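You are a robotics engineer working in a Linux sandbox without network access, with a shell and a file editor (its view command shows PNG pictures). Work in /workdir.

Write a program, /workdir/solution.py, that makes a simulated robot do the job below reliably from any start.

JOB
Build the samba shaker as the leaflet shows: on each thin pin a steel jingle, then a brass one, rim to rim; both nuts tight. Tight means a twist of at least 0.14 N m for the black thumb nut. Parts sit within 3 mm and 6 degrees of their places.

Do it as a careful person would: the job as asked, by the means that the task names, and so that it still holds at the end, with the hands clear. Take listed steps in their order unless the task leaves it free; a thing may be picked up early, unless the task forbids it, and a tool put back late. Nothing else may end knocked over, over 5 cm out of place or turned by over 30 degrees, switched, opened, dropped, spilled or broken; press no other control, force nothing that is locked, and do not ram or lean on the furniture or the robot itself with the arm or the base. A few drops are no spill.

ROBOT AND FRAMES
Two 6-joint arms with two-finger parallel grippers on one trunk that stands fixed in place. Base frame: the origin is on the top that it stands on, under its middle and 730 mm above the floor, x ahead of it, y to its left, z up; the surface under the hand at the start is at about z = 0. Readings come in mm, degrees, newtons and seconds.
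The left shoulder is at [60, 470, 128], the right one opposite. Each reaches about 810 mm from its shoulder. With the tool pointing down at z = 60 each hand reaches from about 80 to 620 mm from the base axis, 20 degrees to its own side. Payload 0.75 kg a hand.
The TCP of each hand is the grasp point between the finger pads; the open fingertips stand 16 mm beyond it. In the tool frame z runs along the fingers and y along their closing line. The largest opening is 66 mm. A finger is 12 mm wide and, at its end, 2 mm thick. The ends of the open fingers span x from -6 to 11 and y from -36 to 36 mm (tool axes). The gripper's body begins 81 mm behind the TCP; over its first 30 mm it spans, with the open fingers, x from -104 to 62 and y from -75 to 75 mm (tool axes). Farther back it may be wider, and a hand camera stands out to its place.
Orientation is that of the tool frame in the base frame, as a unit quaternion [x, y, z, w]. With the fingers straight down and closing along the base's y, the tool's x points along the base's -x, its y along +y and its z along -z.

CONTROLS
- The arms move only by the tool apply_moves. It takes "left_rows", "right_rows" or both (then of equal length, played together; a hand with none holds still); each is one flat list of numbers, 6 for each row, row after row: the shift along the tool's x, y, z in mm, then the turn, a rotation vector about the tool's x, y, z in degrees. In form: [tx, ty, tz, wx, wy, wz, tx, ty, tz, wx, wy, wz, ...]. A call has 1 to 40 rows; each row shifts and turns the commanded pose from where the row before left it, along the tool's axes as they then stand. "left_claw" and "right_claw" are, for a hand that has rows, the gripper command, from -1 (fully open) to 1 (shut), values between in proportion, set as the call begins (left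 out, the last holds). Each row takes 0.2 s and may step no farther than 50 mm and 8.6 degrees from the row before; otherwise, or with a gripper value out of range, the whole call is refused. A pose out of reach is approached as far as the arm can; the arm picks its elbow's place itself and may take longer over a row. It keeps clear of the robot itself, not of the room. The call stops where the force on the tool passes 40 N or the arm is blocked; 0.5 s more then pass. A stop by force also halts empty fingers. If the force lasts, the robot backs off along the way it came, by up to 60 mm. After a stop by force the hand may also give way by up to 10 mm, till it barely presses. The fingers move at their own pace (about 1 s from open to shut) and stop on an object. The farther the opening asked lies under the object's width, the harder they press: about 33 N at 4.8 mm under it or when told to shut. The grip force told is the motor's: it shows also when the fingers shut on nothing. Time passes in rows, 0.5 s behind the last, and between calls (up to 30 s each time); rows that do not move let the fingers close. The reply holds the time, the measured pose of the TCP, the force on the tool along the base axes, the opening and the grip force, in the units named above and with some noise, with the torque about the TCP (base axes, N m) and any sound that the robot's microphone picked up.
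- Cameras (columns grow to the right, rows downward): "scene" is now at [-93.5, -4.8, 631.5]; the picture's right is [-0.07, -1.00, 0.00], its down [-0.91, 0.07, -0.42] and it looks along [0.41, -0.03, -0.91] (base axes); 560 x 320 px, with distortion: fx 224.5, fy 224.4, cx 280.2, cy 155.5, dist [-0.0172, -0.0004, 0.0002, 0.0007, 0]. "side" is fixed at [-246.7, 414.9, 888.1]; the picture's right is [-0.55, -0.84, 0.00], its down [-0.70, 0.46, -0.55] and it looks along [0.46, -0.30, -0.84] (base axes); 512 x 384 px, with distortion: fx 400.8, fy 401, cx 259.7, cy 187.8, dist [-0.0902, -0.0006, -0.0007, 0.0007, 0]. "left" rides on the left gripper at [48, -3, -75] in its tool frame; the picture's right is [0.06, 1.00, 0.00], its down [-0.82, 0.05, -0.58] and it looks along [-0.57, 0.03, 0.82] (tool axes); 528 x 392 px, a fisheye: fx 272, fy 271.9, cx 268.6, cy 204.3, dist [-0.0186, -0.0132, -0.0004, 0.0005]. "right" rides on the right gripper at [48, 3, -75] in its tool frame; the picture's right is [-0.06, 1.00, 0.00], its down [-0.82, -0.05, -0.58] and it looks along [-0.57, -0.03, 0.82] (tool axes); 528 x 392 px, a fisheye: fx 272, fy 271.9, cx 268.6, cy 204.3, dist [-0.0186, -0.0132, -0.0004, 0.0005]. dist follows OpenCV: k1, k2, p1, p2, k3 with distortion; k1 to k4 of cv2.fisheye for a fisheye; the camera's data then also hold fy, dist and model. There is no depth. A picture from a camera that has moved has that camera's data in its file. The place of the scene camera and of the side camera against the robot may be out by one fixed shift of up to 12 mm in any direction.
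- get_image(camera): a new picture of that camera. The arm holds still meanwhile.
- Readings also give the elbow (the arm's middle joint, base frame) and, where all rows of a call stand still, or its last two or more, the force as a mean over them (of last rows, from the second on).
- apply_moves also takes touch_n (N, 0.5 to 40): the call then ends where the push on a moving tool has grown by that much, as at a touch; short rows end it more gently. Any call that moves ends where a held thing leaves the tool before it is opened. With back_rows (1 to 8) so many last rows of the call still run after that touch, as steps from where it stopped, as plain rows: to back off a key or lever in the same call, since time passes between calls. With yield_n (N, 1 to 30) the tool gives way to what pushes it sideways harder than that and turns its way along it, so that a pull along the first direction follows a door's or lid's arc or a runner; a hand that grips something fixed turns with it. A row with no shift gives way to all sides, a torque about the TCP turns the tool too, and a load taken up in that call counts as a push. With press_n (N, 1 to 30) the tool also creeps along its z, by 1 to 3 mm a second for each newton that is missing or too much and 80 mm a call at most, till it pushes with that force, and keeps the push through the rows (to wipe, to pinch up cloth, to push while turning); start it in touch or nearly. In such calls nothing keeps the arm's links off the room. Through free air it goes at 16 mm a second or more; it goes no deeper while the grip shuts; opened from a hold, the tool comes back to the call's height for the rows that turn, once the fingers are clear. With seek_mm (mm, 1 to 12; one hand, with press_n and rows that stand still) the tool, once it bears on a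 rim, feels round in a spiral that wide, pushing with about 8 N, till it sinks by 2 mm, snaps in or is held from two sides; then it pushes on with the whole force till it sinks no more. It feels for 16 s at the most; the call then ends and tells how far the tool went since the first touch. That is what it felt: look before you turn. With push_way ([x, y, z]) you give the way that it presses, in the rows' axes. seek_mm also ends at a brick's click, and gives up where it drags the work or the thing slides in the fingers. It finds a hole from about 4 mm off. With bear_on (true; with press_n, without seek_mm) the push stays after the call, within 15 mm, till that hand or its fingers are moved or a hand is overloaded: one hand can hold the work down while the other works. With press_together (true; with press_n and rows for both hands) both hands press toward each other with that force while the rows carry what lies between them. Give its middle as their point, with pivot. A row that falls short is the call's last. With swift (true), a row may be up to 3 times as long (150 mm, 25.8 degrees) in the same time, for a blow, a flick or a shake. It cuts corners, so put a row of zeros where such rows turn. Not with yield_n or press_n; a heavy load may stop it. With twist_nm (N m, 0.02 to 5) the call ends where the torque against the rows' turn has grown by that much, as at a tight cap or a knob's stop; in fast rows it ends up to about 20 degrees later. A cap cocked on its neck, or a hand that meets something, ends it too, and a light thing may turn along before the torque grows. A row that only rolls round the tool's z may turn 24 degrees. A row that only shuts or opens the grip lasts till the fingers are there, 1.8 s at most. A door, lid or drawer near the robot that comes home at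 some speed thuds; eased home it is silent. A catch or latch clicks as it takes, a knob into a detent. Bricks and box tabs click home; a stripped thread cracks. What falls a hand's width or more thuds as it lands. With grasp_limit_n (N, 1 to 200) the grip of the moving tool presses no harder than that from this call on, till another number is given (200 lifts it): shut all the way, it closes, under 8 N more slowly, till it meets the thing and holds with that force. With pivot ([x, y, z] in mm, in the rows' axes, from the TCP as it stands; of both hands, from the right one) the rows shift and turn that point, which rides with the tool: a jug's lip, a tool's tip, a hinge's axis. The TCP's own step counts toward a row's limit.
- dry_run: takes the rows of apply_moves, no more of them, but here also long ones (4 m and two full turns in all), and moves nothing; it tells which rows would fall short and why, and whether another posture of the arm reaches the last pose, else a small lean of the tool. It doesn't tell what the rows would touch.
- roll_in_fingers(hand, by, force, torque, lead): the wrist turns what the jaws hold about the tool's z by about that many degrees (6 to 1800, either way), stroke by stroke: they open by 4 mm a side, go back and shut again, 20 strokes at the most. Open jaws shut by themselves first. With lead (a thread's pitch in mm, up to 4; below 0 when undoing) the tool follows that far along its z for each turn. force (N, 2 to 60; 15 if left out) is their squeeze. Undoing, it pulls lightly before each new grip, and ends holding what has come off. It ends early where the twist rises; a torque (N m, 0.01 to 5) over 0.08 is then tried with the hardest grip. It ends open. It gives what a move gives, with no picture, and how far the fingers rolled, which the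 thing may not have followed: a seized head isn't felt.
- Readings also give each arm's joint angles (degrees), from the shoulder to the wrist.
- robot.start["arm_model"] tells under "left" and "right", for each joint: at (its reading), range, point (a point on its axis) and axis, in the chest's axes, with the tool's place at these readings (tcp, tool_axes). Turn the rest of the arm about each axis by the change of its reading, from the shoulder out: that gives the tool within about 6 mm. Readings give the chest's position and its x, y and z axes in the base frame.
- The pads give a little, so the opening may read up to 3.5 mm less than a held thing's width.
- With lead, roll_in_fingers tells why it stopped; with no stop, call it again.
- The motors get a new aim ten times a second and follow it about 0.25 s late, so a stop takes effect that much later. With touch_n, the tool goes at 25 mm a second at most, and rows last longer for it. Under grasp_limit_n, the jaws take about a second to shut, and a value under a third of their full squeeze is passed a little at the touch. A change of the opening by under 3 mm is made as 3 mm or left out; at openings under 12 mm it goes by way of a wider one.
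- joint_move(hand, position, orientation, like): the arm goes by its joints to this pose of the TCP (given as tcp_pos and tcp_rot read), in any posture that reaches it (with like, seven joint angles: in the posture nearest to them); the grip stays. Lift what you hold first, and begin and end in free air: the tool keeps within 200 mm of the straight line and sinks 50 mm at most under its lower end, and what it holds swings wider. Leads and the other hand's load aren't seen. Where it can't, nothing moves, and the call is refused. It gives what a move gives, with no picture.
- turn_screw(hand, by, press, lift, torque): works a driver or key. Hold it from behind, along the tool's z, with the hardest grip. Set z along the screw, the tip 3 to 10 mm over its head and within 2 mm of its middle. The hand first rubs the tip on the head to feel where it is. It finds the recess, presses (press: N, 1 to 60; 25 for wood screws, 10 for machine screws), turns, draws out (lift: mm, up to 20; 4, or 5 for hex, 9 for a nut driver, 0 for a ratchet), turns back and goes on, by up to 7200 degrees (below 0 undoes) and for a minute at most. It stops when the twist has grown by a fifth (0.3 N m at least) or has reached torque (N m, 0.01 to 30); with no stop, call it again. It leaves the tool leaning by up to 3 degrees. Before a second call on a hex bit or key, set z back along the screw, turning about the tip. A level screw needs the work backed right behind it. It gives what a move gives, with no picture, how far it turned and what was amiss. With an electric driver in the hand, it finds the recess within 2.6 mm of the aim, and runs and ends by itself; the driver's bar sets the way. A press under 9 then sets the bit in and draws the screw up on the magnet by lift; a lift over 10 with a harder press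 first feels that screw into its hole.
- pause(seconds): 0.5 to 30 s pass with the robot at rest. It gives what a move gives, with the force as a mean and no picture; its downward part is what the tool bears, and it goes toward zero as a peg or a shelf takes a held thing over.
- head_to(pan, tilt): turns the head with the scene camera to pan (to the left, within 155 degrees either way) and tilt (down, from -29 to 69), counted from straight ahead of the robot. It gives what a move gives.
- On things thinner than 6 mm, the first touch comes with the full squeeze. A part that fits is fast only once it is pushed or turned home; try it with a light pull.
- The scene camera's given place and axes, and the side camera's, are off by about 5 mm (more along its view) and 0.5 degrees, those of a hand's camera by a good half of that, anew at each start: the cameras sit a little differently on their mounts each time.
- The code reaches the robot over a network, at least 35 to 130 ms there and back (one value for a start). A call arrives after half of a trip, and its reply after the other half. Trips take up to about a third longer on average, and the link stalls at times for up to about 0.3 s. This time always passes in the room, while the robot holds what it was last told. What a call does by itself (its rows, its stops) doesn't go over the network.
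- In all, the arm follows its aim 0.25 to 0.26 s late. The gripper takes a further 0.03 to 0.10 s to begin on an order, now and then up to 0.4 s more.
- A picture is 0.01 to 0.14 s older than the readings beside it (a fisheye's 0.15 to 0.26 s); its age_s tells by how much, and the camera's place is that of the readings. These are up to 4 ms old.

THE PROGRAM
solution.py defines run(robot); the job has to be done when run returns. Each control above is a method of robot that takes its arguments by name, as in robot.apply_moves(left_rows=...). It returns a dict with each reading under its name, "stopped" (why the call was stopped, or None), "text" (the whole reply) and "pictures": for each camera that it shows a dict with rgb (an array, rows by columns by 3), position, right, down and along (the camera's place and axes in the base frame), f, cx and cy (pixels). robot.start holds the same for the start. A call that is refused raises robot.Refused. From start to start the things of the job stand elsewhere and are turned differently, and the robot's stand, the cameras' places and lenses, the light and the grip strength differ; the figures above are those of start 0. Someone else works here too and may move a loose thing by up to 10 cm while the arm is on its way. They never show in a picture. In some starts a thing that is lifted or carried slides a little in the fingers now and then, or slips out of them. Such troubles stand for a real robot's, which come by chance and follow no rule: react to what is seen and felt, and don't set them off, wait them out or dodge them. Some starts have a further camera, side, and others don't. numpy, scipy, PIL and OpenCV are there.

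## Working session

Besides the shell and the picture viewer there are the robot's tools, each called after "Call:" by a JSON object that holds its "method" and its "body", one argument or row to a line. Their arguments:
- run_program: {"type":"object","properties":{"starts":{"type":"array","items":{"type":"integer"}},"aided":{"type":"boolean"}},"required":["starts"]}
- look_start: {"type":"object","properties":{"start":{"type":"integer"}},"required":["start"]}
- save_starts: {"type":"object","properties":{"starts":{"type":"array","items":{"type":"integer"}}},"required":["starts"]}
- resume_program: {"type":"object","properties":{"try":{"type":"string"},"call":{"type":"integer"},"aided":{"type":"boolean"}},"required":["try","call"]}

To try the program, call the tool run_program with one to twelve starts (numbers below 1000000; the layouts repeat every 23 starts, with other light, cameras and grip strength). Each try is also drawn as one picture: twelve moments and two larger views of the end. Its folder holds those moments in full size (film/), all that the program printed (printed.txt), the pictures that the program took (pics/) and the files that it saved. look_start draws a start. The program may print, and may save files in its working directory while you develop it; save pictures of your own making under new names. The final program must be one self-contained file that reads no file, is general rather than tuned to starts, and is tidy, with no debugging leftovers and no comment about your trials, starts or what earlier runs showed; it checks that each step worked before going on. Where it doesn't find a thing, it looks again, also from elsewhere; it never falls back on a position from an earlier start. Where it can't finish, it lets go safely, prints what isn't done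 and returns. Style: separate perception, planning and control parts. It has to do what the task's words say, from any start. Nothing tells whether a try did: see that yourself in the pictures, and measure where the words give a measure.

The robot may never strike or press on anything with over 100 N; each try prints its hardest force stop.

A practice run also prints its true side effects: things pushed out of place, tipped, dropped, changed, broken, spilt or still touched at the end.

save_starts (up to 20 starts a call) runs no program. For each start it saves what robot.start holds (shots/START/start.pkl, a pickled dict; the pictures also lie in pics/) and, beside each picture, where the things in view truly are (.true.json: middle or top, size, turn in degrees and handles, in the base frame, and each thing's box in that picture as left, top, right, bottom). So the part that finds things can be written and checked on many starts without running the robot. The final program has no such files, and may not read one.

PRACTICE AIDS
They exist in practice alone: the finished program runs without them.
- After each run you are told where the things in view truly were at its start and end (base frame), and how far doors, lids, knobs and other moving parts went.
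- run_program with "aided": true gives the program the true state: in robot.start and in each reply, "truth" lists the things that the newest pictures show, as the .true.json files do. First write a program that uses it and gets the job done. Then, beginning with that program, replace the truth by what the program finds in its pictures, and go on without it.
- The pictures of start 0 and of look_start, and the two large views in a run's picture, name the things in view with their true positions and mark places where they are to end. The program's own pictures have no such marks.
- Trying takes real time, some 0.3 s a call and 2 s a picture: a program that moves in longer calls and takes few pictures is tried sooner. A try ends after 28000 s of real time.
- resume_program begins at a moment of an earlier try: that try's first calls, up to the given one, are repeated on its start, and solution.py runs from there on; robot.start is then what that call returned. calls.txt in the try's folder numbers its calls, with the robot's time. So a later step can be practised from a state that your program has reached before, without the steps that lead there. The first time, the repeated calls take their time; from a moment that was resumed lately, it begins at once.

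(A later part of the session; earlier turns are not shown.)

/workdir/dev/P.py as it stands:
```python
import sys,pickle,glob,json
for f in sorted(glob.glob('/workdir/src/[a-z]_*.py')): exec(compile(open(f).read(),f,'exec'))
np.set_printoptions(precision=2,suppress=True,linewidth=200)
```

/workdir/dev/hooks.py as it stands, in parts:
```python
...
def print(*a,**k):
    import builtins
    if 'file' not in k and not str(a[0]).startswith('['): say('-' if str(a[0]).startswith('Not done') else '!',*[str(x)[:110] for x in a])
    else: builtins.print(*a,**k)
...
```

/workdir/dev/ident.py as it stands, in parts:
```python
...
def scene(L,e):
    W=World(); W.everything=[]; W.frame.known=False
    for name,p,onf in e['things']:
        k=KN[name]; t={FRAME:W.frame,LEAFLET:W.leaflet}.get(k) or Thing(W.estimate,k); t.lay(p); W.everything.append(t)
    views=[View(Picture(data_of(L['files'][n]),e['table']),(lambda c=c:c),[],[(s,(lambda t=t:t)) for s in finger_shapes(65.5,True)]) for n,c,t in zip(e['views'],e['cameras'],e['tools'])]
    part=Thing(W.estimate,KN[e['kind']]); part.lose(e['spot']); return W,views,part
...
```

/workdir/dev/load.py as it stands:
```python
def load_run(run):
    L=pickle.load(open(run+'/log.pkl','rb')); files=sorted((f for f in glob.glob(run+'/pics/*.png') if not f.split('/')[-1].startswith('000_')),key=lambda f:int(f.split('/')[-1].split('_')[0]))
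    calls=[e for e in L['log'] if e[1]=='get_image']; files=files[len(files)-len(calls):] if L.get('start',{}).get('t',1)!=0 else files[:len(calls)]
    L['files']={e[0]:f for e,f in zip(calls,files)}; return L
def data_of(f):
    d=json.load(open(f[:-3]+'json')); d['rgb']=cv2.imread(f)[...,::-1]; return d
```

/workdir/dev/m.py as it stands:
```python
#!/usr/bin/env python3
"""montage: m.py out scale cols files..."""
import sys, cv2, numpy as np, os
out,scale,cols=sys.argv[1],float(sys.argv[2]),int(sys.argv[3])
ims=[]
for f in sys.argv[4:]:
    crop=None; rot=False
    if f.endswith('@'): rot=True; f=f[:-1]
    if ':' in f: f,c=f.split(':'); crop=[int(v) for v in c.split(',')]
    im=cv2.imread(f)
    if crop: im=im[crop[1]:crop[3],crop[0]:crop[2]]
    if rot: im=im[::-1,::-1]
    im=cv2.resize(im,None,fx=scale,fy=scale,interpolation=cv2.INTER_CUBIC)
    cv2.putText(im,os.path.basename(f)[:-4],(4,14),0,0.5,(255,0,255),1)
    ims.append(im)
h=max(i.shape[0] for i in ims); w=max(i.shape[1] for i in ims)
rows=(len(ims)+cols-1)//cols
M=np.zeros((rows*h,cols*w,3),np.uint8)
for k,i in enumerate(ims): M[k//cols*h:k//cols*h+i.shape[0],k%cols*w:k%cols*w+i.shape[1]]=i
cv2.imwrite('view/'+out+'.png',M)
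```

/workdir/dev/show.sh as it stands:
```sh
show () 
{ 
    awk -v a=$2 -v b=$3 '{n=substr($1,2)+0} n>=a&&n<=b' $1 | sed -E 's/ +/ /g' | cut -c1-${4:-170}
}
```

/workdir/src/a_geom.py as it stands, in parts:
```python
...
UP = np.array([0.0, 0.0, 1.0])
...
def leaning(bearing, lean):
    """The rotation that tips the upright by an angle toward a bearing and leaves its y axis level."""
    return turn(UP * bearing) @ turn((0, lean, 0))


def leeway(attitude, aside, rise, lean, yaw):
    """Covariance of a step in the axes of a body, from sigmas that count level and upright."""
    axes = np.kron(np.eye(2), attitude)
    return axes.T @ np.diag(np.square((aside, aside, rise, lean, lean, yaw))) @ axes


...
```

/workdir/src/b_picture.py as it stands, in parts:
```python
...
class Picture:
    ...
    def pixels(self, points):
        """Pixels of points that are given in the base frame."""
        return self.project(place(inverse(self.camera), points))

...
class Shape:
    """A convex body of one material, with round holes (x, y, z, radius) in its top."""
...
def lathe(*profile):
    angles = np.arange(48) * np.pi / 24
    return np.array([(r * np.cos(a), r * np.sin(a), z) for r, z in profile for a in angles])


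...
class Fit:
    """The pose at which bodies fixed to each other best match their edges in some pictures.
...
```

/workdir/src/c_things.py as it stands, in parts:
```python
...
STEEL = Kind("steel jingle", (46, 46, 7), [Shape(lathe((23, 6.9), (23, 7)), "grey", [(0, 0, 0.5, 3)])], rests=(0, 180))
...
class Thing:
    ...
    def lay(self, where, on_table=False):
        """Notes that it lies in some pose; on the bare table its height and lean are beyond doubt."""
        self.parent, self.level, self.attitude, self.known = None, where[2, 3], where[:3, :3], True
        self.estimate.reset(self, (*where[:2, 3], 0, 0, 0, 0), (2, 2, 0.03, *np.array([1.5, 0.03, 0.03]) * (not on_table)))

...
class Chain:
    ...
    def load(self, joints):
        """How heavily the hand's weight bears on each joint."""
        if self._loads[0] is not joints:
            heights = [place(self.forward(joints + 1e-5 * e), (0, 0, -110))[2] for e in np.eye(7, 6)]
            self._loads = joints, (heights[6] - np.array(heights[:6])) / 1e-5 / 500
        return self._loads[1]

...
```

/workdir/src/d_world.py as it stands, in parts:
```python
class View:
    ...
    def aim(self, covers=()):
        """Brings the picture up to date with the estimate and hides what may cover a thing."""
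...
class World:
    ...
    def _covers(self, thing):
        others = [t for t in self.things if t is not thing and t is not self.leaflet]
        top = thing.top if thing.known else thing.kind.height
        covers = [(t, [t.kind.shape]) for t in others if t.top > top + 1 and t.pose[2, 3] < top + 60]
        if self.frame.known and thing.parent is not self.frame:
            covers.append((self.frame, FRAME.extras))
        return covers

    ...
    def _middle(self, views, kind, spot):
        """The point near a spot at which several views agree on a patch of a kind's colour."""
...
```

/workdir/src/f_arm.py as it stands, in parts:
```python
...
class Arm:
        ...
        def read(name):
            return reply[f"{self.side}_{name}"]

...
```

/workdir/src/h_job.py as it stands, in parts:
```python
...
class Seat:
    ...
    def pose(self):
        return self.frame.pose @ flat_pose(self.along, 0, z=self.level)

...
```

```bash
cd /workdir; . dev/show.sh; show runs/024_start9/log.txt 280 330 200; ls runs/024_start9/v029* runs/024_start9/v028*; python3 dev/m.py m1 0.6 3 runs/024_start9/v0283.jpg runs/024_start9/v0286.jpg runs/024_start9/v0296.jpg runs/024_start9/i0330.jpg runs/024_start12/v0211.jpg runs/024_start12/i0240.jpg
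```

```text
[280] look right z 105 peg 0.94 | rai 0.64 [-0.2 -0.3 0.5] | fra 0.84 [-0.9 -0. -0.2]
[280] IDENT steel jingle True [209.6 -31.8 3.5] lean 180 | 0.66@173 0.47@5 0.37@65 | truth [211, -33, 4] tilt 180 yaw -49
[280] PLAN t=474 steel jingle at +95 mm along the frame cost 84.8 right tilt 140 from [209.6 -31.8 7. ] head 270 0 to [262.7 -3.9 12. ] via [ 70. -150. 58.] lean 65
[283] look right z 96 peg 0.94 | rai 0.99 [-0.1 -0.7 0.9] | fra 0.93 [ 0.4 -0.1 0.5]
[283] measure ste 0.79 [-0.1 0.1 -0.6]
[286] look right z 15 rai 0.94 [-0.2 0.4 -0.3] | fra 1.00 [-0.5 0. 1.4]
[286] measure ste 0.70 [ 0.7 -0.4 0.5]
[289] settle True 2 [-0.5 -0.5 0.3] rot [-0. 0.5 0.2]
[290] opening 0 -> 43.6
[293] look right z 98 hold 0.54/0.59 [ 2.4 0. 12. ] tilt [-39.6 -0.3] peg 0.89 | rai 1.00 [-0.3 -0.3 0.3] | fra 0.92 [0.2 0. 0.2]
[296] askew 0.00 0.00
[296] ! Trying again: the steel jingle sits askew in the fingers
[299] overview missing []
[302] look right z 117 hold 0.48/0.52 [ 2.4 0. 12. ] tilt [-39.6 -0.3] rai 0.97 [-0.5 0.1 -0.3] | fra 0.97 [-1. 1.6 0.4]
[313] dip [-0.2 1.5 -2.4] rot [-0.4 -0.1 0.3] F [-0.6 -1. 8.1]
[314] opening 54 -> 53.6
[317] overview missing ['steel jingle']
[318] opening 66 -> 65.7
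[321] look right z 103 rai 0.96 [-0.2 -0.3 0. ] | fra 0.95 [-0.9 -0.3 0.1]
[324] look right z 107 peg 0.86 | fra 0.97 [ 0.3 0. -0. ]
[327] look right z 106 fra 1.00 [-0.9 0. 0. ]
[330] look right z 105 fra 0.95 [-0.4 0.2 0.1]
[330] IDENT steel jingle True [ 69.7 -149.4 3.5] lean 0 | 0.45@3 0.44@175 0.40@62 | 
[330] PLAN t=579 steel jingle at +95 mm along the frame cost 2.7 right tilt 0 from [ 69.7 -149.4 0. ] head 30 0 to [262.7 -3.5 12. ] 
runs/024_start9/v0280.jpg
runs/024_start9/v0283.jpg
runs/024_start9/v0286.jpg
runs/024_start9/v0293.jpg
runs/024_start9/v0299.jpg[ WARN:0@0.025] global loadsave.cpp:275 findDecoder imread_('runs/024_start9/v0296.jpg'): can't open/read file: check file path/integrity
Traceback (most recent call last):
  File "/workdir/dev/m.py", line 13, in <module>
    im=cv2.resize(im,None,fx=scale,fy=scale,interpolation=cv2.INTER_CUBIC)
cv2.error: OpenCV(4.12.0) /io/opencv/modules/imgproc/src/resize.cpp:4208: error: (-215:Assertion failed) !ssize.empty() in function 'resize'
```

```bash
cd /workdir; ls runs/024_start9/pics | sed -n '60,75p'; cat dev/m.py; ls runs/024_start9/pics | wc -l
```

```text
138_left.png
141_left.json
141_left.png
148_left.json
148_left.png
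157_scene.json
157_scene.png
158_scene.json
158_scene.png
162_right.json
162_right.png
165_right.json
165_right.png
169_right.json
169_right.png
172_right.json
#!/usr/bin/env python3
"""montage: m.py out scale cols files..."""
import sys, cv2, numpy as np, os
out,scale,cols=sys.argv[1],float(sys.argv[2]),int(sys.argv[3])
ims=[]
for f in sys.argv[4:]:
    crop=None; rot=False
    if f.endswith('@'): rot=True; f=f[:-1]
    if ':' in f: f,c=f.split(':'); crop=[int(v) for v in c.split(',')]
    im=cv2.imread(f)
    if crop: im=im[crop[1]:crop[3],crop[0]:crop[2]]
    if rot: im=im[::-1,::-1]
    im=cv2.resize(im,None,fx=scale,fy=scale,interpolation=cv2.INTER_CUBIC)
    cv2.putText(im,os.path.basename(f)[:-4],(4,14),0,0.5,(255,0,255),1)
    ims.append(im)
h=max(i.shape[0] for i in ims); w=max(i.shape[1] for i in ims)
rows=(len(ims)+cols-1)//cols
M=np.zeros((rows*h,cols*w,3),np.uint8)
for k,i in enumerate(ims): M[k//cols*h:k//cols*h+i.shape[0],k%cols*w:k%cols*w+i.shape[1]]=i
cv2.imwrite('view/'+out+'.png',M)
288
```

```bash
cd /workdir; cat dev/raw.py; cat > dev/pic.py <<'EOF'
import sys,pickle,glob
run=sys.argv[1]; L=pickle.load(open(run+'/log.pkl','rb'))['log']
calls=[e[0] for e in L if e[1]=='get_image']; pics=sorted((p for p in glob.glob(run+'/pics/*.png') if '/000_' not in p),key=lambda p:int(p.split('/')[-1].split('_')[0]))
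print(' '.join(pics[calls.index(int(n))] for n in sys.argv[2:]))
EOF
python3 dev/m.py m1 0.8 3 $(python3 dev/pic.py runs/024_start9 293 296 330) $(python3 dev/pic.py runs/024_start12 208 211 240)
```

```text
"""raw.py run scale cols n[:crop]..."""
import sys,pickle,glob,json,cv2,os
exec(open('dev/load.py').read())
L=load_run(sys.argv[1]); a=[L['files'][int(s.split(':')[0])]+(':'+s.split(':')[1] if ':' in s else '') for s in sys.argv[4:]]
os.system('python3 dev/m.py m1 %s %s %s'%(sys.argv[2],sys.argv[3],' '.join(a)))
```

View /workdir/view/m1.png

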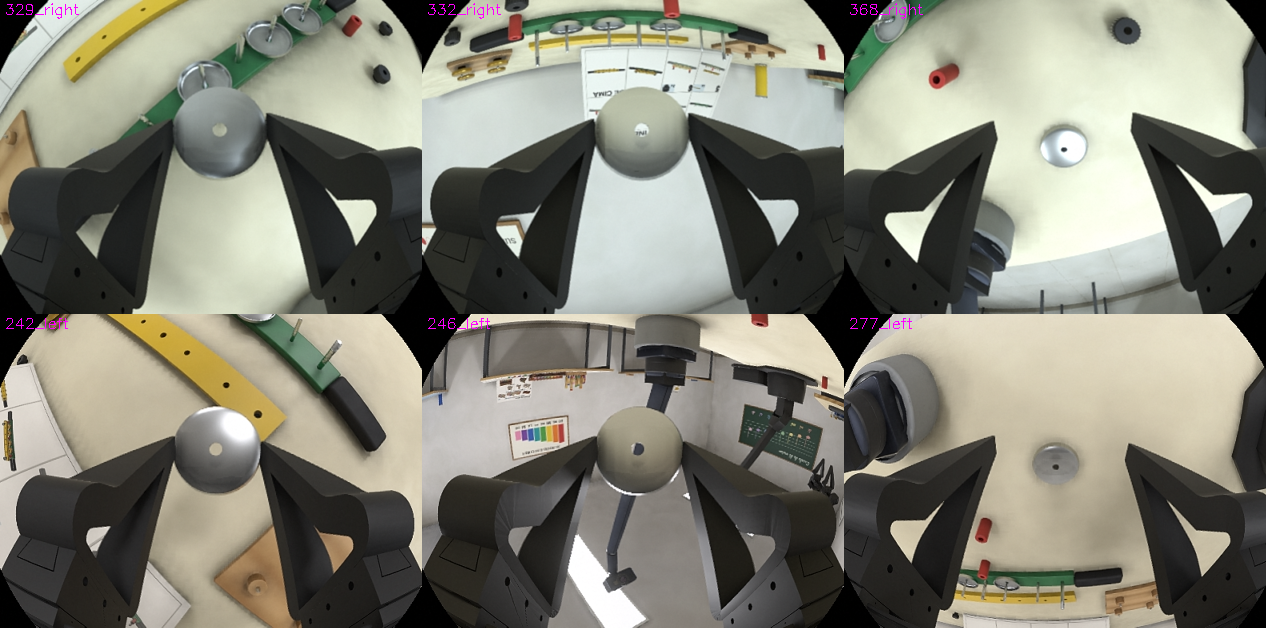

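```bash
cd /workdir; cat dev/tr.py; python3 dev/tr.py runs/024_start9 317 362 steel | cut -c1-260 | tail -22; python3 dev/tr.py runs/024_start12 226 275 steel | cut -c1-260 | tail -22
```

```text
"""tr.py run a b word: truth of things over calls"""
import sys,pickle
L=pickle.load(open(sys.argv[1]+'/log.pkl','rb'))
for n,name,kw,r in L['log']:
    if name=='get_image' and int(sys.argv[2])<=n<=int(sys.argv[3]):
        t=r['truth']; t=t['things'] if isinstance(t,dict) else t
        print(n,kw['camera'],' | '.join('%s %s y%d t%d'%(x['name'].split()[-2][:3]+x['name'].split()[-1][:3],[int(v) for v in x['centre']],x['yaw'],x['tilt']) for x in t if any(w in x['name'] for w in sys.argv[4:])))
317 scene 
321 right 
324 right 
327 right 
330 right 
333 right 
336 right 
348 right stejin [263, -195, 16] y-127 t0 | stejin [265, -61, 16] y-111 t0 | stejin [264, -141, 16] y176 t0 | stejin [68, -147, 85] y-107 t180
351 right stejin [263, -195, 16] y-127 t0 | stejin [265, -61, 16] y-111 t0 | stejin [264, -141, 16] y176 t0 | stejin [270, 0, 85] y-9 t178
356 right stejin [263, -195, 16] y-127 t0 | stejin [265, -61, 16] y-111 t0 | stejin [264, -141, 16] y176 t0 | stejin [263, -4, 60] y-98 t178
227 scene 
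231 left 
234 left 
237 left 
240 left 
243 left 
246 left 
256 left stejin [314, -94, 16] y-150 t0 | stejin [314, 42, 16] y-150 t0 | stejin [314, -37, 16] y-179 t0 | stejin [93, 150, 89] y112 t180
259 left stejin [314, -94, 16] y-150 t0 | stejin [314, 42, 16] y-150 t0 | stejin [314, -37, 16] y-179 t0 | stejin [318, 95, 92] y26 t179
263 left stejin [314, -94, 16] y-150 t0 | stejin [314, 42, 16] y-150 t0 | stejin [314, -37, 16] y-179 t0 | stejin [314, 98, 63] y116 t177
```

```bash
cd /workdir; cat src/c_things.py | head -150; cat dev/ident.py
```

```text
# ======================================================================================
# PERCEPTION: what the things look like, and the estimate of where everything is
# ======================================================================================

THIN_PINS = (-95.0, -40.0, 40.0, 95.0)
STUDS = (-135.0, 135.0)
PIN_TOP, STUD_TOP, BAR_TOP, RAIL_TOP, THREAD_START = 50.0, 63.0, 12.0, 52.0, 57.4
HANDLE_MIDDLE, PITCH = 195.0, 1.0
PEGS = [(x, y) for x in (-39.0, 39.0) for y in (-39.0, 39.0)]
FINGERTIP = 16.2


class Kind:
    """A sort of thing: its size, the shapes that it is known by, and others that only take room.

    It looks the same after a turn by `period`, a pin enters it at the height `mouth`,
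    and on level ground it leans by one of the angles in `rests`."""

    def __init__(self, name, size, shapes, extras=(), period=0.0, mouth=0.0, rests=(0,)):
        self.name, self.shape, self.shapes, self.extras = name, shapes[0], shapes, list(extras)
        self.length, self.width, self.height = size
        self.period, self.mouth, self.rests = period, mouth, rests
        self.body = np.vstack([shape.vertices for shape in shapes + self.extras] + [lathe((self.width / 4, 0))])

    def attitudes(self, leans, yaw):
        """Attitudes all round with the given leans in degrees; a long thing's is always flat."""
        if self.period:
            return [turn(UP * yaw)]
        counts = [1 + round(7 * np.sin(np.radians(lean))) for lean in leans]
        return [leaning(bearing, np.radians(lean)) for lean, count in zip(leans, counts)
                for bearing in np.arange(count) * 2 * np.pi / count]


def pin_shape(x, radius, top):
    return Shape(lathe((radius, BAR_TOP), (radius, top)) + (x, 0, 0), "grey")


FRAME = Kind("frame", (310, 36, BAR_TOP),
             [Shape(box(154.8, 18, BAR_TOP, 2), "green")]
             + [Shape(box(40, 14, 19.8, 3.3) + (x, 0, 0), "black") for x in (-HANDLE_MIDDLE, HANDLE_MIDDLE)],
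             [pin_shape(x, 2, PIN_TOP) for x in THIN_PINS] + [pin_shape(0, 3, PIN_TOP)]
             + [pin_shape(x, 3, STUD_TOP) for x in STUDS], period=np.pi)
RAIL = Kind("rail", (310, 36, 10),
            [Shape(box(154.9, 17.8, 10, 0.3), "yellow",
                   [(x, 0, 10, 3.7) for x in (0,) + STUDS] + [(x, 0, 10, 3.1) for x in THIN_PINS])], period=np.pi)
BOARD = Kind("peg board", (136, 136, 10), [Shape(box(68, 68, 10, 1.5), "wood")],
             [Shape(lathe((9, 10), (9, 24.5), (3, 32)) + (x, y, 0), "wood") for x, y in PEGS], period=np.pi / 2)
STEEL = Kind("steel jingle", (46, 46, 7), [Shape(lathe((23, 6.9), (23, 7)), "grey", [(0, 0, 0.5, 3)])], rests=(0, 180))
BRASS = Kind("brass jingle", (46, 46, 7), [Shape(lathe((23, 0), (22, 4), (19, 7)), "yellow", [(0, 0, 6.5, 3)])],
             mouth=6.0, rests=(0, 180))
SPACER = Kind("spacer", (16, 16, 30), [Shape(lathe((8, 0), (8, 30)), "red")], rests=(0, 90))
NUT = Kind("thumb nut", (22, 22, 19),
           [Shape(lathe((10.5, 8.5), (10.9, 19)), "charcoal"), Shape(lathe((6.3, 0), (6.3, 8.5)), "charcoal")],
           rests=(0, 54, 90, 180))
LEAFLET = Kind("leaflet", (420, 193, 265),
               [Shape([(x, y, z) for x in (-210, 210) for y, z in ((0, 0), (135, 265), (193, 0))], "grey")],
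               period=2 * np.pi)
PEG_LEVELS = {STEEL: 24.0, BRASS: 19.0}


def finger_shapes(opening, whole):
    """The two fingers in the tool frame: their tips, or the room that they take as a whole."""
    corners = [(-1.07, -0.22, FINGERTIP), (8.93, -0.22, FINGERTIP), (8.93, 1.56, FINGERTIP),
               (-8.81, 1.86, -6), (13.2, 1.86, -6), (13.2, 11.7, -6)]
    if whole:
        corners += [(-28, 7, -62), (24, 7, -62), (24, 45, -50), (-28, 60, -62)]
    corners = np.array(corners) + (0, opening / 2, 0)
    return [Shape(corners * (1, side, 1), "black") for side in (-1, 1)]


class Estimate:
    """Named groups of unknowns with their joint uncertainty (an extended Kalman filter)."""

    def __init__(self):
        self.values, self.covariance = np.zeros(0), np.zeros((0, 0))
        self.slots, self.first_sigmas = {}, {}

    def __getitem__(self, key):
        return self.values[self.slots[key]]

    def reset(self, key, values, sigmas):
        if key not in self.slots:
            self.slots[key] = np.arange(len(sigmas)) + len(self.values)
            self.values = np.pad(self.values, (0, len(sigmas)))
            self.covariance = np.pad(self.covariance, (0, len(sigmas)))
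        slots = self.slots[key]
        self.values[slots] = values
        self.covariance[slots] = self.covariance[:, slots] = 0
        self.first_sigmas[key] = sigmas
        self.loosen(key, sigmas)

    def doubt_all(self):
        """Keeps the values as a first guess but forgets how sure they were."""
        for key, sigmas in self.first_sigmas.items():
            self.reset(key, self[key], sigmas)

    def loosen(self, key, sigmas):
        slots = self.slots[key][:len(sigmas)]
        self.covariance[slots, slots] += np.square(sigmas)

    def fade(self, key, kept, sigmas):
        """Forgets part of what is known about unknowns that wander round zero."""
        slots = self.slots[key]
        self.values[slots] *= kept
        self.covariance[slots] *= kept
        self.covariance[:, slots] *= kept
        self.loosen(key, np.sqrt(1 - kept ** 2) * np.asarray(sigmas))

    def _slopes(self, predict, keys):
        base, slopes = predict(), np.zeros((6, len(self.values)))
        slots = np.concatenate([self.slots[key] for key in keys])
        for slot in slots[self.covariance[slots, slots] > 0]:
            self.values[slot] += 1e-5
            slopes[:, slot] = step_between(base, predict()) / 1e-5
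            self.values[slot] -= 1e-5
        return slopes

    def spread(self, predict, keys):
        """Covariance of a pose that is predicted from the unknowns."""
        slopes = self._slopes(predict, keys)
        return slopes @ self.covariance @ slopes.T

    def fuse(self, predict, keys, seen, information, gradient, floor):
        """Takes in that a predicted pose was measured; floor is the least error of that measure."""
        damping = np.eye(6) - information @ np.linalg.inv(information + np.linalg.inv(floor))
        information, gradient = damping @ information, damping @ gradient
        before = self.values.copy()
        for _ in range(2):
            slopes = self._slopes(predict, keys)
            miss = step_between(seen, predict()) + slopes @ (before - self.values)
            cross = self.covariance @ slopes.T
            gain = cross @ np.linalg.inv(np.eye(6) + information @ slopes @ cross)
            self.values = before + gain @ (gradient - information @ miss)
        self.covariance = self.covariance - gain @ information @ cross.T
        self.covariance = (self.covariance + self.covariance.T) / 2


class Thing:
    """A thing on the table or on another thing. One that has gone astray may lie anyhow."""

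    def __init__(self, estimate, kind):
        self.estimate, self.kind = estimate, kind
        self.parent, self.level, self.attitude = None, 0.0, np.eye(3)
        self.known = self.held = self.astray = False
        self.failed_grasps = []

    def put(self, x, y, yaw=0.0, level=0.0, parent=None, sigma=30.0):
        """Notes that it stands upright at a place."""
exec(open('dev/P.py').read()); exec(open('dev/load.py').read())
import time
self_fits=[]; _i=Fit.__init__
def _j(s,*a,**k): _i(s,*a,**k); self_fits.append((s.support,s))
Fit.__init__=_j
KN={k.name:k for k in (FRAME,RAIL,BOARD,STEEL,BRASS,SPACER,NUT,LEAFLET)}
def cases(run):
    L=load_run(run); last=None
    for e in L['ident']:
        t=[x for x in L['log'] if x[0]==e['views'][-1]][0][3].get('truth') or []; t=t['things'] if isinstance(t,dict) else t
        t=[x for x in t if e['kind'] in x['name']]; t=min(t,key=lambda x:np.linalg.norm(x['centre'][:2]-e['spot'][:2,3]),default=None)
        if t and np.linalg.norm(t['centre'][:2]-e['spot'][:2,3])>45: t=None
        key=(e['kind'],t and tuple(np.round(t['centre'])),None if t else tuple((e['spot'][:2,3]/30).round()))
        yield L,e,t,key
def scene(L,e):
    W=World(); W.everything=[]; W.frame.known=False
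    for name,p,onf in e['things']:
        k=KN[name]; t={FRAME:W.frame,LEAFLET:W.leaflet}.get(k) or Thing(W.estimate,k); t.lay(p); W.everything.append(t)
    views=[View(Picture(data_of(L['files'][n]),e['table']),(lambda c=c:c),[],[(s,(lambda t=t:t)) for s in finger_shapes(65.5,True)]) for n,c,t in zip(e['views'],e['cameras'],e['tools'])]
    part=Thing(W.estimate,KN[e['kind']]); part.lose(e['spot']); return W,views,part
if __name__=='__main__':
  for run in sys.argv[2:]:
    seen={}
    for L,e,t,key in cases(run):
        seen[key]=seen.get(key,0)+1
        if seen[key]>(2 if t and t['tilt']==54 else 1) or sys.argv[1] not in e['kind']+'*': continue
        W,views,part=scene(L,e); self_fits.clear(); t0=time.time()
        r=W.identify(views,part,e['spot'],Room(W.things)); mid=place(part.pose,UP*part.kind.height/2)
        fits=sorted(self_fits,key=lambda e:-e[0]); shown=[]
        for m,f in fits:
            if all(angle_between(f.pose[:3,2],g.pose[:3,2])>20 for _,g in shown): shown.append((m,f))
        print(run[-3:],e['n'],e['kind'][:5],r,(mid-t['centre']).round(0) if t and r else '','lean %.0f/%s'%(angle_between(part.pose[:3,2],UP),t and int(t['tilt'])),'|',' '.join('%.2f/%.2f@%.0f'%(m,f.support,angle_between(f.pose[:3,2],UP)) for m,f in shown[:3]),'%.0fs'%(time.time()-t0),flush=True)
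```

```bash
cd /workdir; ls runs | tail -30 | tr '\n' ' '; grep -H "IDENT steel jingle True" runs/02[1-4]*/log.txt | sed -E 's/runs\///; s/\/log.txt//; s/ +/ /g; s/IDENT steel jingle True//' | cut -c1-150
```

```text
010_start0 011_start0 012_start0 013_start0 014_start0 015_start0 016_start0 017_start0 018_start1 018_start2 018_start3 019_start3 020_start3 021_start3 022_start1 022_start3 022_start4 022_start5 022_start6 022_start7 023_start0 023_start11 023_start2 023_start3 024_start0 024_start10 024_start12 024_start3 024_start8 024_start9 023_start11:[98] !  [412.4 209.5 9.2] lean 23 | 0.75/0.78@23 0.68/0.74@157 0.15/0.26@72 | truth [413, 209, 11] tilt 22 yaw -159
023_start2:[64] !  [ 246.5 -117.9 9.7] lean 20 | 0.81/0.81@20 0.62/0.71@159 0.31/0.34@70 | truth [247, -120, 11] tilt 20 yaw -80
023_start3:[63] !  [394.6 157.7 7. ] lean 172 | 0.60/0.61@172 0.48/0.58@7 0.27/0.28@58 | truth [398, 157, 4] tilt 180 yaw -19
023_start3:[93] !  [357.3 121.4 6.5] lean 173 | 0.64/0.65@173 0.47/0.57@7 0.27/0.28@60 | truth [360, 121, 4] tilt 180 yaw -115
023_start3:[138] !  [417.5 456.4 3.5] lean 0 | 0.86/0.90@2 0.65/0.74@178 0.22/0.25@58 | truth [421, 456, 4] tilt 0 yaw -92
023_start3:[200] !  [419.6 171. 8.8] lean 12 | 0.46/0.68@12 0.31/0.55@168 0.21/0.28@129 | truth [423, 170, 9] tilt 16 yaw -82
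023_start3:[269] !  [411.4 448.6 3.5] lean 0 | 0.83/0.87@2 0.68/0.74@172 0.22/0.25@60 | truth [416, 449, 4] tilt 0 yaw 165
024_start0:[68]  [285.5 142.2 12.7] lean 0 | 0.87@2 0.60@180 0.55@134 | truth [288, 140, 14] tilt 0 yaw -50
024_start0:[171]  [330.7 289.2 34.4] lean 0 | 0.70@3 0.43@177 0.26@76 | truth [335, 289, 35] tilt 0 yaw -89
024_start0:[329]  [419.8 424.1 3.5] lean 0 | 0.90@1 0.54@131 0.52@178 | truth [425, 424, 4] tilt 0 yaw -26
024_start0:[344]  [157.7 -30.3 20.6] lean 14 | 0.69@14 0.41@168 0.37@123 | truth [161, -31, 20] tilt 15 yaw -109
024_start0:[378]  [410.2 279.4 3.5] lean 0 | 0.88@1 0.54@135 0.53@179 | truth [415, 279, 4] tilt 0 yaw -7
024_start10:[138]  [341.5 205.2 22.4] lean 36 | 0.76@36 0.46@144 0.42@134 | truth [340, 203, 24] tilt 33 yaw -141
024_start12:[99]  [398.9 83.6 13.2] lean 0 | 0.87@3 0.57@178 0.53@133 | truth [401, 86, 14] tilt 0 yaw -170
024_start12:[196]  [451.8 147.1 3.7] lean 173 | 0.59@173 0.53@44 0.45@3 | truth [453, 150, 4] tilt 180 yaw -126
024_start12:[240]  [ 94.3 149.2 3.5] lean 0 | 0.50@0 0.50@177 0.46@47 | 
024_start3:[68]  [390.3 187.2 10.7] lean 19 | 0.85@19 0.59@165 0.51@161 | truth [395, 187, 10] tilt 19 yaw -112
024_start3:[132]  [337.6 139.3 3.5] lean 0 | 0.82@1 0.53@177 0.52@129 | truth [343, 141, 4] tilt 0 yaw -76
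024_start3:[225]  [407.4 186.4 10.4] lean 22 | 0.78@22 0.55@157 0.29@90 | truth [412, 188, 11] tilt 22 yaw -121
024_start3:[240]  [387.8 147.9 7.2] lean 9 | 0.86@9 0.53@129 0.49@128 | truth [392, 149, 7] tilt 9 yaw -158
024_start8:[99]  [299.2 94.3 3.5] lean 0 | 0.88@3 0.56@131 0.53@136 | truth [301, 97, 4] tilt 0 yaw -72
024_start9:[72]  [171.4 -0.6 3.5] lean 0 | 0.78@2 0.53@175 0.43@126 | truth [173, -2, 4] tilt 0 yaw -134
024_start9:[145]  [326.2 -69.1 3.5] lean 0 | 0.90@2 0.57@135 0.56@37 | truth [329, -70, 4] tilt 0 yaw 145
024_start9:[216]  [358.5 50.6 3.5] lean 0 | 0.87@1 0.56@178 0.55@134 | truth [361, 49, 4] tilt 0 yaw -74
024_start9:[280]  [209.6 -31.8 3.5] lean 180 | 0.66@173 0.47@5 0.37@65 | truth [211, -33, 4] tilt 180 yaw -49
024_start9:[330]  [ 69.7 -149.4 3.5] lean 0 | 0.45@3 0.44@175 0.40@62 | 
```

```bash
cd /workdir; cat > dev/st.py <<'EOF'
exec(open('dev/ident.py').read().split("if __name__")[0])
CASES=[('023_start3',63),('024_start12',196),('024_start12',240),('024_start9',280),('024_start9',330),('024_start9',72),('024_start0',68),('024_start3',68),('024_start10',138)]
rows=[]
for run,n in CASES:
    L=load_run('runs/'+run); e=[e for e in L['ident'] if e['n']==n][0]
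    W,views,part=scene(L,e); mid=W._middle(views,STEEL,e['spot']); ims=[]
    for v in views:
        p=v.aim(); x,y=np.clip(p.pixels(mid).astype(int),45,[528-45,392-45])
        ims.append(cv2.resize(p.rgb[y-45:y+45,x-45:x+45,::-1].astype(np.uint8),None,fx=1.6,fy=1.6,interpolation=cv2.INTER_CUBIC))
    for v in views:
        p=v.aim(); x,y=np.clip(p.pixels(mid).astype(int),45,[528-45,392-45])
        ims.append(cv2.resize(np.repeat(p.materials['grey'][y-45:y+45,x-45:x+45,None]*255,3,2).astype(np.uint8),None,fx=1.6,fy=1.6,interpolation=cv2.INTER_CUBIC))
    rows.append(np.hstack(ims))
cv2.imwrite('view/m1.png',np.vstack(rows))
EOF
OMP_NUM_THREADS=1 python3 dev/st.py
```

```text
Traceback (most recent call last):
  File "/workdir/dev/st.py", line 14, in <module>
    cv2.imwrite('view/m1.png',np.vstack(rows))
                              ~~~~~~~~~^^^^^^
ValueError: all the input array dimensions except for the concatenation axis must match exactly, but along dimension 1, the array at index 0 has size 864 and the array at index 1 has size 1152
```

View /workdir/view/m1.png

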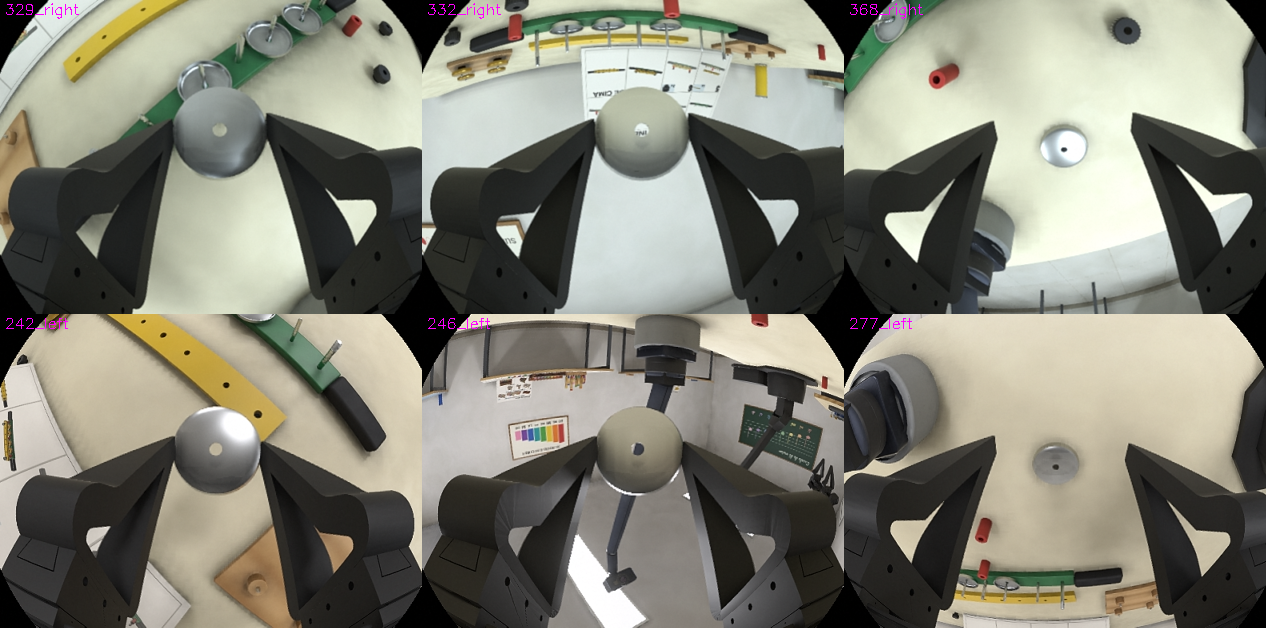

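```bash
cd /workdir; sed -i "s/('023_start3',63),//" dev/st.py; OMP_NUM_THREADS=1 python3 dev/st.py
```

```text
(no output)
```

View /workdir/view/m1.png

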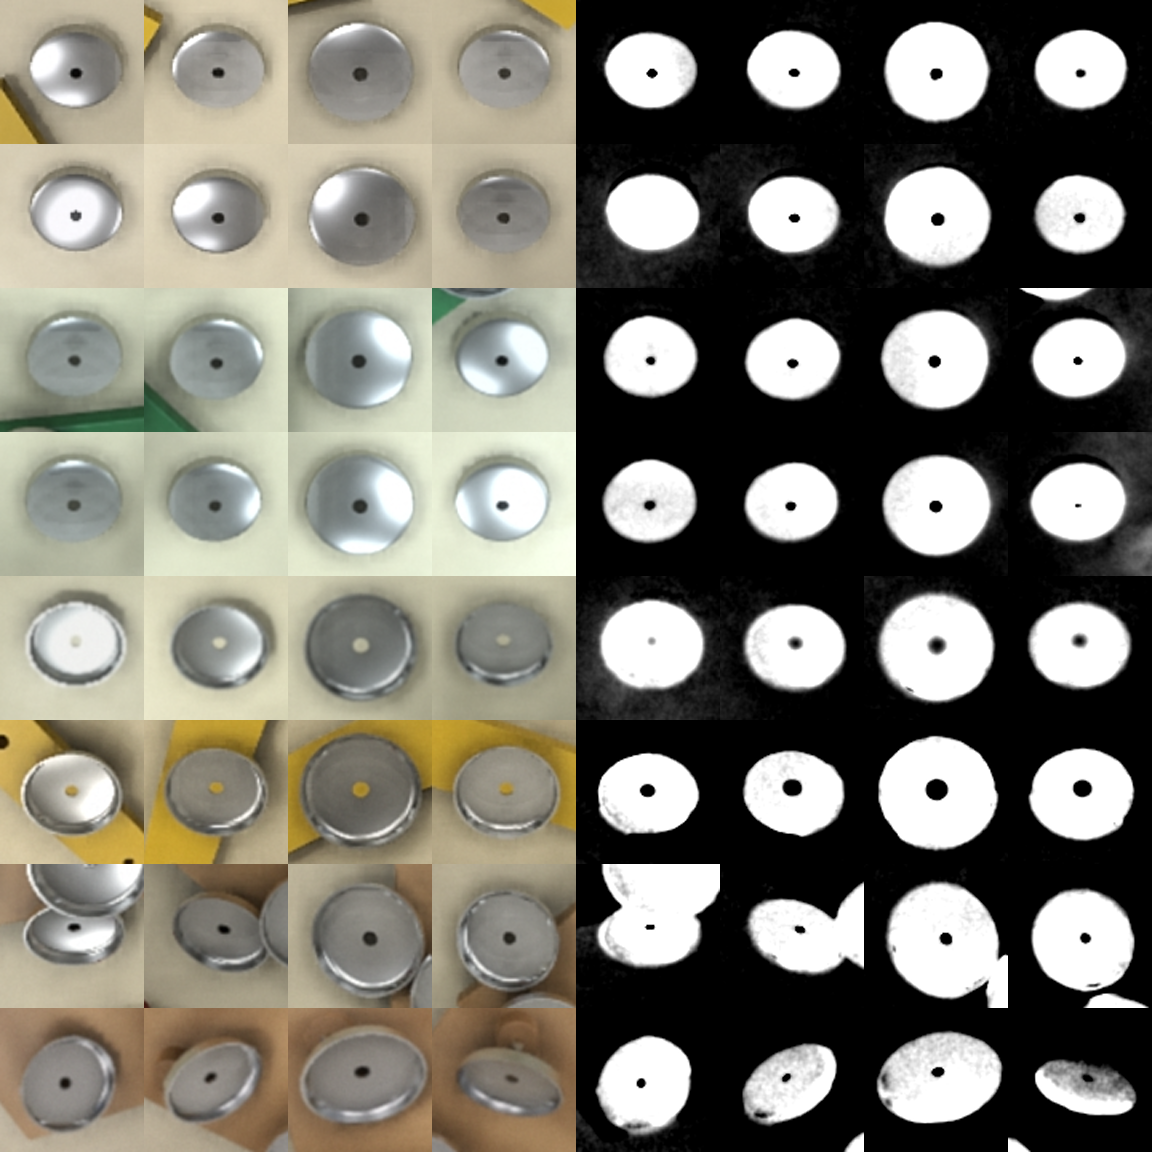

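```bash
cd /workdir; cat > dev/st2.py <<'EOF'
exec(open('dev/ident.py').read().split("if __name__")[0])
CASES=[('024_start12',196),('024_start12',240),('024_start9',280),('024_start9',330)]
D=[]
for run,n in CASES:
    L=load_run('runs/'+run); e=[e for e in L['ident'] if e['n']==n][0]
    W,views,part=scene(L,e); mid=W._middle(views,STEEL,e['spot']); part.lay(pose(mid-UP*3.5)); D.append((mid,[v.aim(W._covers(part)) for v in views]))
A=leaning(0,np.pi)
for r in (20,20.5,21,21.5,22):
  for z in (1,2,3,4):
    out=[]
    for mid,pics in D:
        f=Fit(pics,[Shape(lathe((r,z),(r,z+.1)),'grey',[(0,0,0.3,3)])],pose(mid-A@UP*3.5,A),leeway(A,8,8,0.001,0.3),19,36)
        out.append((f.support,f.pose[2,3]))
    print(r,z,np.round(np.array(out).T,2).tolist())
EOF
OMP_NUM_THREADS=1 python3 dev/st2.py
```

```text
20 1 [[0.49, 0.5, 0.58, 0.51], [6.71, 9.01, 7.33, 8.77]]
20 2 [[0.47, 0.44, 0.55, 0.49], [6.8, 9.6, 7.37, 9.59]]
20 3 [[0.45, 0.41, 0.5, 0.42], [6.58, 10.74, 7.2, 10.37]]
20 4 [[0.49, 0.39, 0.53, 0.37], [6.26, 11.45, 6.99, 11.04]]
20.5 1 [[0.58, 0.57, 0.66, 0.57], [6.58, 8.89, 7.11, 8.52]]
20.5 2 [[0.53, 0.53, 0.62, 0.54], [6.61, 9.74, 7.39, 9.19]]
20.5 3 [[0.59, 0.48, 0.62, 0.5], [6.5, 10.65, 7.42, 9.93]]
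20.5 4 [[0.61, 0.45, 0.63, 0.42], [6.52, 11.55, 7.15, 10.68]]
21 1 [[0.71, 0.68, 0.75, 0.63], [6.33, 8.29, 6.89, 7.58]]
21 2 [[0.73, 0.66, 0.76, 0.63], [6.51, 9.02, 7.06, 8.09]]
21 3 [[0.71, 0.61, 0.75, 0.57], [6.67, 9.58, 7.26, 7.84]]
21 4 [[0.7, 0.56, 0.73, 0.58], [7.1, 10.47, 7.52, 7.33]]
21.5 1 [[0.86, 0.72, 0.85, 0.73], [6.17, 7.7, 6.7, 7.09]]
21.5 2 [[0.86, 0.74, 0.84, 0.72], [6.6, 8.2, 6.95, 7.35]]
21.5 3 [[0.83, 0.71, 0.81, 0.72], [6.88, 8.83, 7.27, 7.72]]
21.5 4 [[0.75, 0.67, 0.76, 0.68], [7.3, 9.82, 7.67, 7.46]]
22 1 [[0.87, 0.78, 0.85, 0.8], [6.2, 7.18, 6.56, 6.64]]
22 2 [[0.88, 0.78, 0.87, 0.82], [6.59, 7.73, 6.88, 7.03]]
22 3 [[0.85, 0.77, 0.84, 0.79], [6.96, 8.55, 7.17, 7.55]]
22 4 [[0.8, 0.69, 0.78, 0.75], [7.47, 9.63, 7.59, 7.96]]
```

```bash
cd /workdir; sed -i 's/for r in (20,20.5,21,21.5,22)/for r in (22.25,22.5,23)/; s/for z in (1,2,3,4)/for z in (1.5,2.2,3)/' dev/st2.py; OMP_NUM_THREADS=1 python3 dev/st2.py; sed -n 150,270p src/c_things.py
```

```text
22.25 1.5 [[0.87, 0.77, 0.85, 0.8], [6.4, 7.34, 6.66, 6.75]]
22.25 2.2 [[0.88, 0.76, 0.85, 0.8], [6.66, 7.81, 6.84, 7.1]]
22.25 3 [[0.86, 0.76, 0.83, 0.79], [6.91, 8.53, 7.07, 7.42]]
22.5 1.5 [[0.87, 0.79, 0.83, 0.79], [6.38, 7.25, 6.56, 6.75]]
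22.5 2.2 [[0.85, 0.78, 0.83, 0.77], [6.65, 7.72, 6.78, 7.03]]
22.5 3 [[0.82, 0.77, 0.82, 0.79], [6.9, 8.33, 6.99, 7.55]]
23 1.5 [[0.75, 0.7, 0.72, 0.73], [6.32, 6.91, 6.33, 6.56]]
23 2.2 [[0.75, 0.66, 0.72, 0.7], [6.44, 7.23, 6.5, 6.85]]
23 3 [[0.7, 0.63, 0.67, 0.68], [6.56, 7.64, 6.7, 7.17]]
        """Notes that it stands upright at a place."""
        self.parent, self.level, self.attitude, self.known = parent, level, np.eye(3), True
        self.estimate.reset(self, (x, y, yaw, 0, 0, 0), (sigma, sigma, sigma / 160 * bool(self.kind.period), 0, 0, 0))

    def lay(self, where, on_table=False):
        """Notes that it lies in some pose; on the bare table its height and lean are beyond doubt."""
        self.parent, self.level, self.attitude, self.known = None, where[2, 3], where[:3, :3], True
        self.estimate.reset(self, (*where[:2, 3], 0, 0, 0, 0), (2, 2, 0.03, *np.array([1.5, 0.03, 0.03]) * (not on_table)))

    def lose(self, where):
        """Notes that it has gone astray near some pose."""
        self.lay(where)
        self.known, self.held, self.astray = False, False, True

    @property
    def keys(self):
        return [self] + (self.parent.keys if self.parent else [])

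    @property
    def pose(self):
        x, y, yaw, rise, *lean = self.estimate[self]
        own = pose((x, y, self.level + rise), turn(UP * yaw) @ self.attitude @ turn((*lean, 0)))
        return self.parent.pose @ own if self.parent else own

    @property
    def top(self):
        return place(self.pose, self.kind.shape.vertices)[:, 2].max()


class Chain:
    """The kinematics of one arm, as its readings have them and as they truly are."""

    JOINTS = [0, 1, 3, 4, 5, 6]
    WRIST, LEAST_BEND = 200.0, 0.15
    DRIFT = np.r_[0.45, 0.45, 0.45, np.radians([0.1, 0.1, 0.1])]

    def __init__(self, estimate, start, side):
        model, chest = start["arm_model"][side], np.array(start["chest position"]) * UP
        self.estimate = estimate
        self.rest, self.limits = (np.radians(model[name])[self.JOINTS] for name in ("at", "range"))
        self.limits[4, 0] = self.LEAST_BEND
        self.points = np.array(model["point"])[self.JOINTS] + chest
        self.axes = unit(np.array(model["axis"])[self.JOINTS])
        self.tool = pose(model["tcp"] + chest, nearest_rotation(np.array(model["tool_axes"]).T))
        self.shoulder, self.roll = self.points[1], np.eye(6)[5] * np.sign(self.axes[5] @ self.tool[:3, 2])
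        self.keys = [(side, name) for name in ("offsets", "sag", "stand", "drift")]
        sigmas = (np.radians([0.6, 1.5, 1.5, 2.2, 2.2, 4]), np.radians([0.7, 0.7, 0.7, 0.7]),
                  np.r_[3, 3, 3, np.radians([0.5, 0.5, 0])], self.DRIFT)
        for key, sigma in zip(self.keys, sigmas):
            estimate.reset(key, 0, sigma)
        self._seen_at, self._loads = self.rest, (None, None)

    def forward(self, joints):
        frame = np.eye(4)
        for axis, point, angle in zip(self.axes, self.points, joints - self.rest):
            rotation = turn(axis * angle)
            frame = frame @ pose(point - rotation @ point, rotation)
        return frame @ self.tool

    def jacobian(self, joints):
        """The step of the tool, in its own axes, for a turn of each joint."""
        base = self.forward(joints)
        return np.array([step_between(base, self.forward(joints + 1e-5 * e)) for e in np.eye(6)]).T / 1e-5

    def solve(self, goal, joints, forward=None):
        """Joint angles near the given ones that put the tool at a goal."""
        for _ in range(30):
            miss = step_between((forward or self.forward)(joints), goal)
            change = np.linalg.lstsq(self.jacobian(joints), miss, rcond=None)[0]
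            joints = joints + change / max(1, abs(change).max() / 0.3)
            if abs(change).max() < 2e-4:
                break
        return joints

    def reconcile(self, tool, joints):
        """The joint angles that agree best with the tool's reading and with their own coarse ones."""
        weights = np.array([20, 20, 20, 900, 900, 900])
        slopes = np.vstack([self.jacobian(joints) * weights[:, None], 1400 * np.eye(6)])
        misses = np.r_[step_between(self.forward(joints), tool) * weights, np.zeros(6)]
        return joints + np.linalg.lstsq(slopes, misses, rcond=None)[0]

    def aim_point(self, joints, point, goal):
        """Joint angles, with elbow and forearm kept, that put a tool's point at its place in a goal pose."""
        joints, used, weights = joints.copy(), [0, 1, 4, 5], np.array([1, 1, 1, 25, 25, 300])
        for _ in range(2):
            tool, jacobian = self.true_tool(joints), self.jacobian(joints)
            spins = tool[:3, :3] @ jacobian[3:]
            slopes = np.vstack([tool[:3, :3] @ jacobian[:3] + np.cross(spins.T, tool[:3, :3] @ point).T, spins])
            miss = np.r_[place(goal, point) - place(tool, point), turn_vector(goal[:3, :3] @ tool[:3, :3].T)]
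            joints[used] += np.linalg.lstsq(slopes[:, used] * weights[:, None], miss * weights, rcond=None)[0]
        return joints

    def posture(self, tool):
        """The joint angles, elbow up, at which the tool truly has a pose."""
        x, y, _ = place(tool, (0, 0, -self.WRIST)) - self.shoulder
        seed = np.array([self.axes[0, 2] * np.arctan2(y, x), 0.2, 1.5, 0, 1.4, 0])
        return wrapped(self.solve(tool, seed, self.true_tool))

    def attains(self, joints, tool, margin=0.0):
        """Whether joint angles truly give a pose and keep a margin from their limits."""
        inside = (joints > self.limits[:, 0] + margin) & (joints < self.limits[:, 1] - margin)
        return inside.all() and np.linalg.norm(step_between(self.true_tool(joints), tool)) < 1

    def true_tool(self, joints):
        offsets, sag, stand, drift = (self.estimate[key] for key in self.keys)
        bent = joints + offsets + np.r_[0, sag, 0] * self.load(joints)
        foot = pose(self.shoulder * (1, 1, 0))
        return stepped(stepped(foot, stand) @ inverse(foot) @ self.forward(bent), drift)

    def load(self, joints):
        """How heavily the hand's weight bears on each joint."""
        if self._loads[0] is not joints:
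            heights = [place(self.forward(joints + 1e-5 * e), (0, 0, -110))[2] for e in np.eye(7, 6)]
            self._loads = joints, (heights[6] - np.array(heights[:6])) / 1e-5 / 500
        return self._loads[1]

    def arrive(self, joints):
        """Notes that the arm is looked at in a new posture, where its small errors differ."""
        way = np.linalg.norm((joints - self._seen_at) * (1, 1, 1, 1, 1, 0.3))
        self.estimate.fade(self.keys[3], np.exp(-0.05 - way / 0.8), self.DRIFT)
        self._seen_at = joints
```

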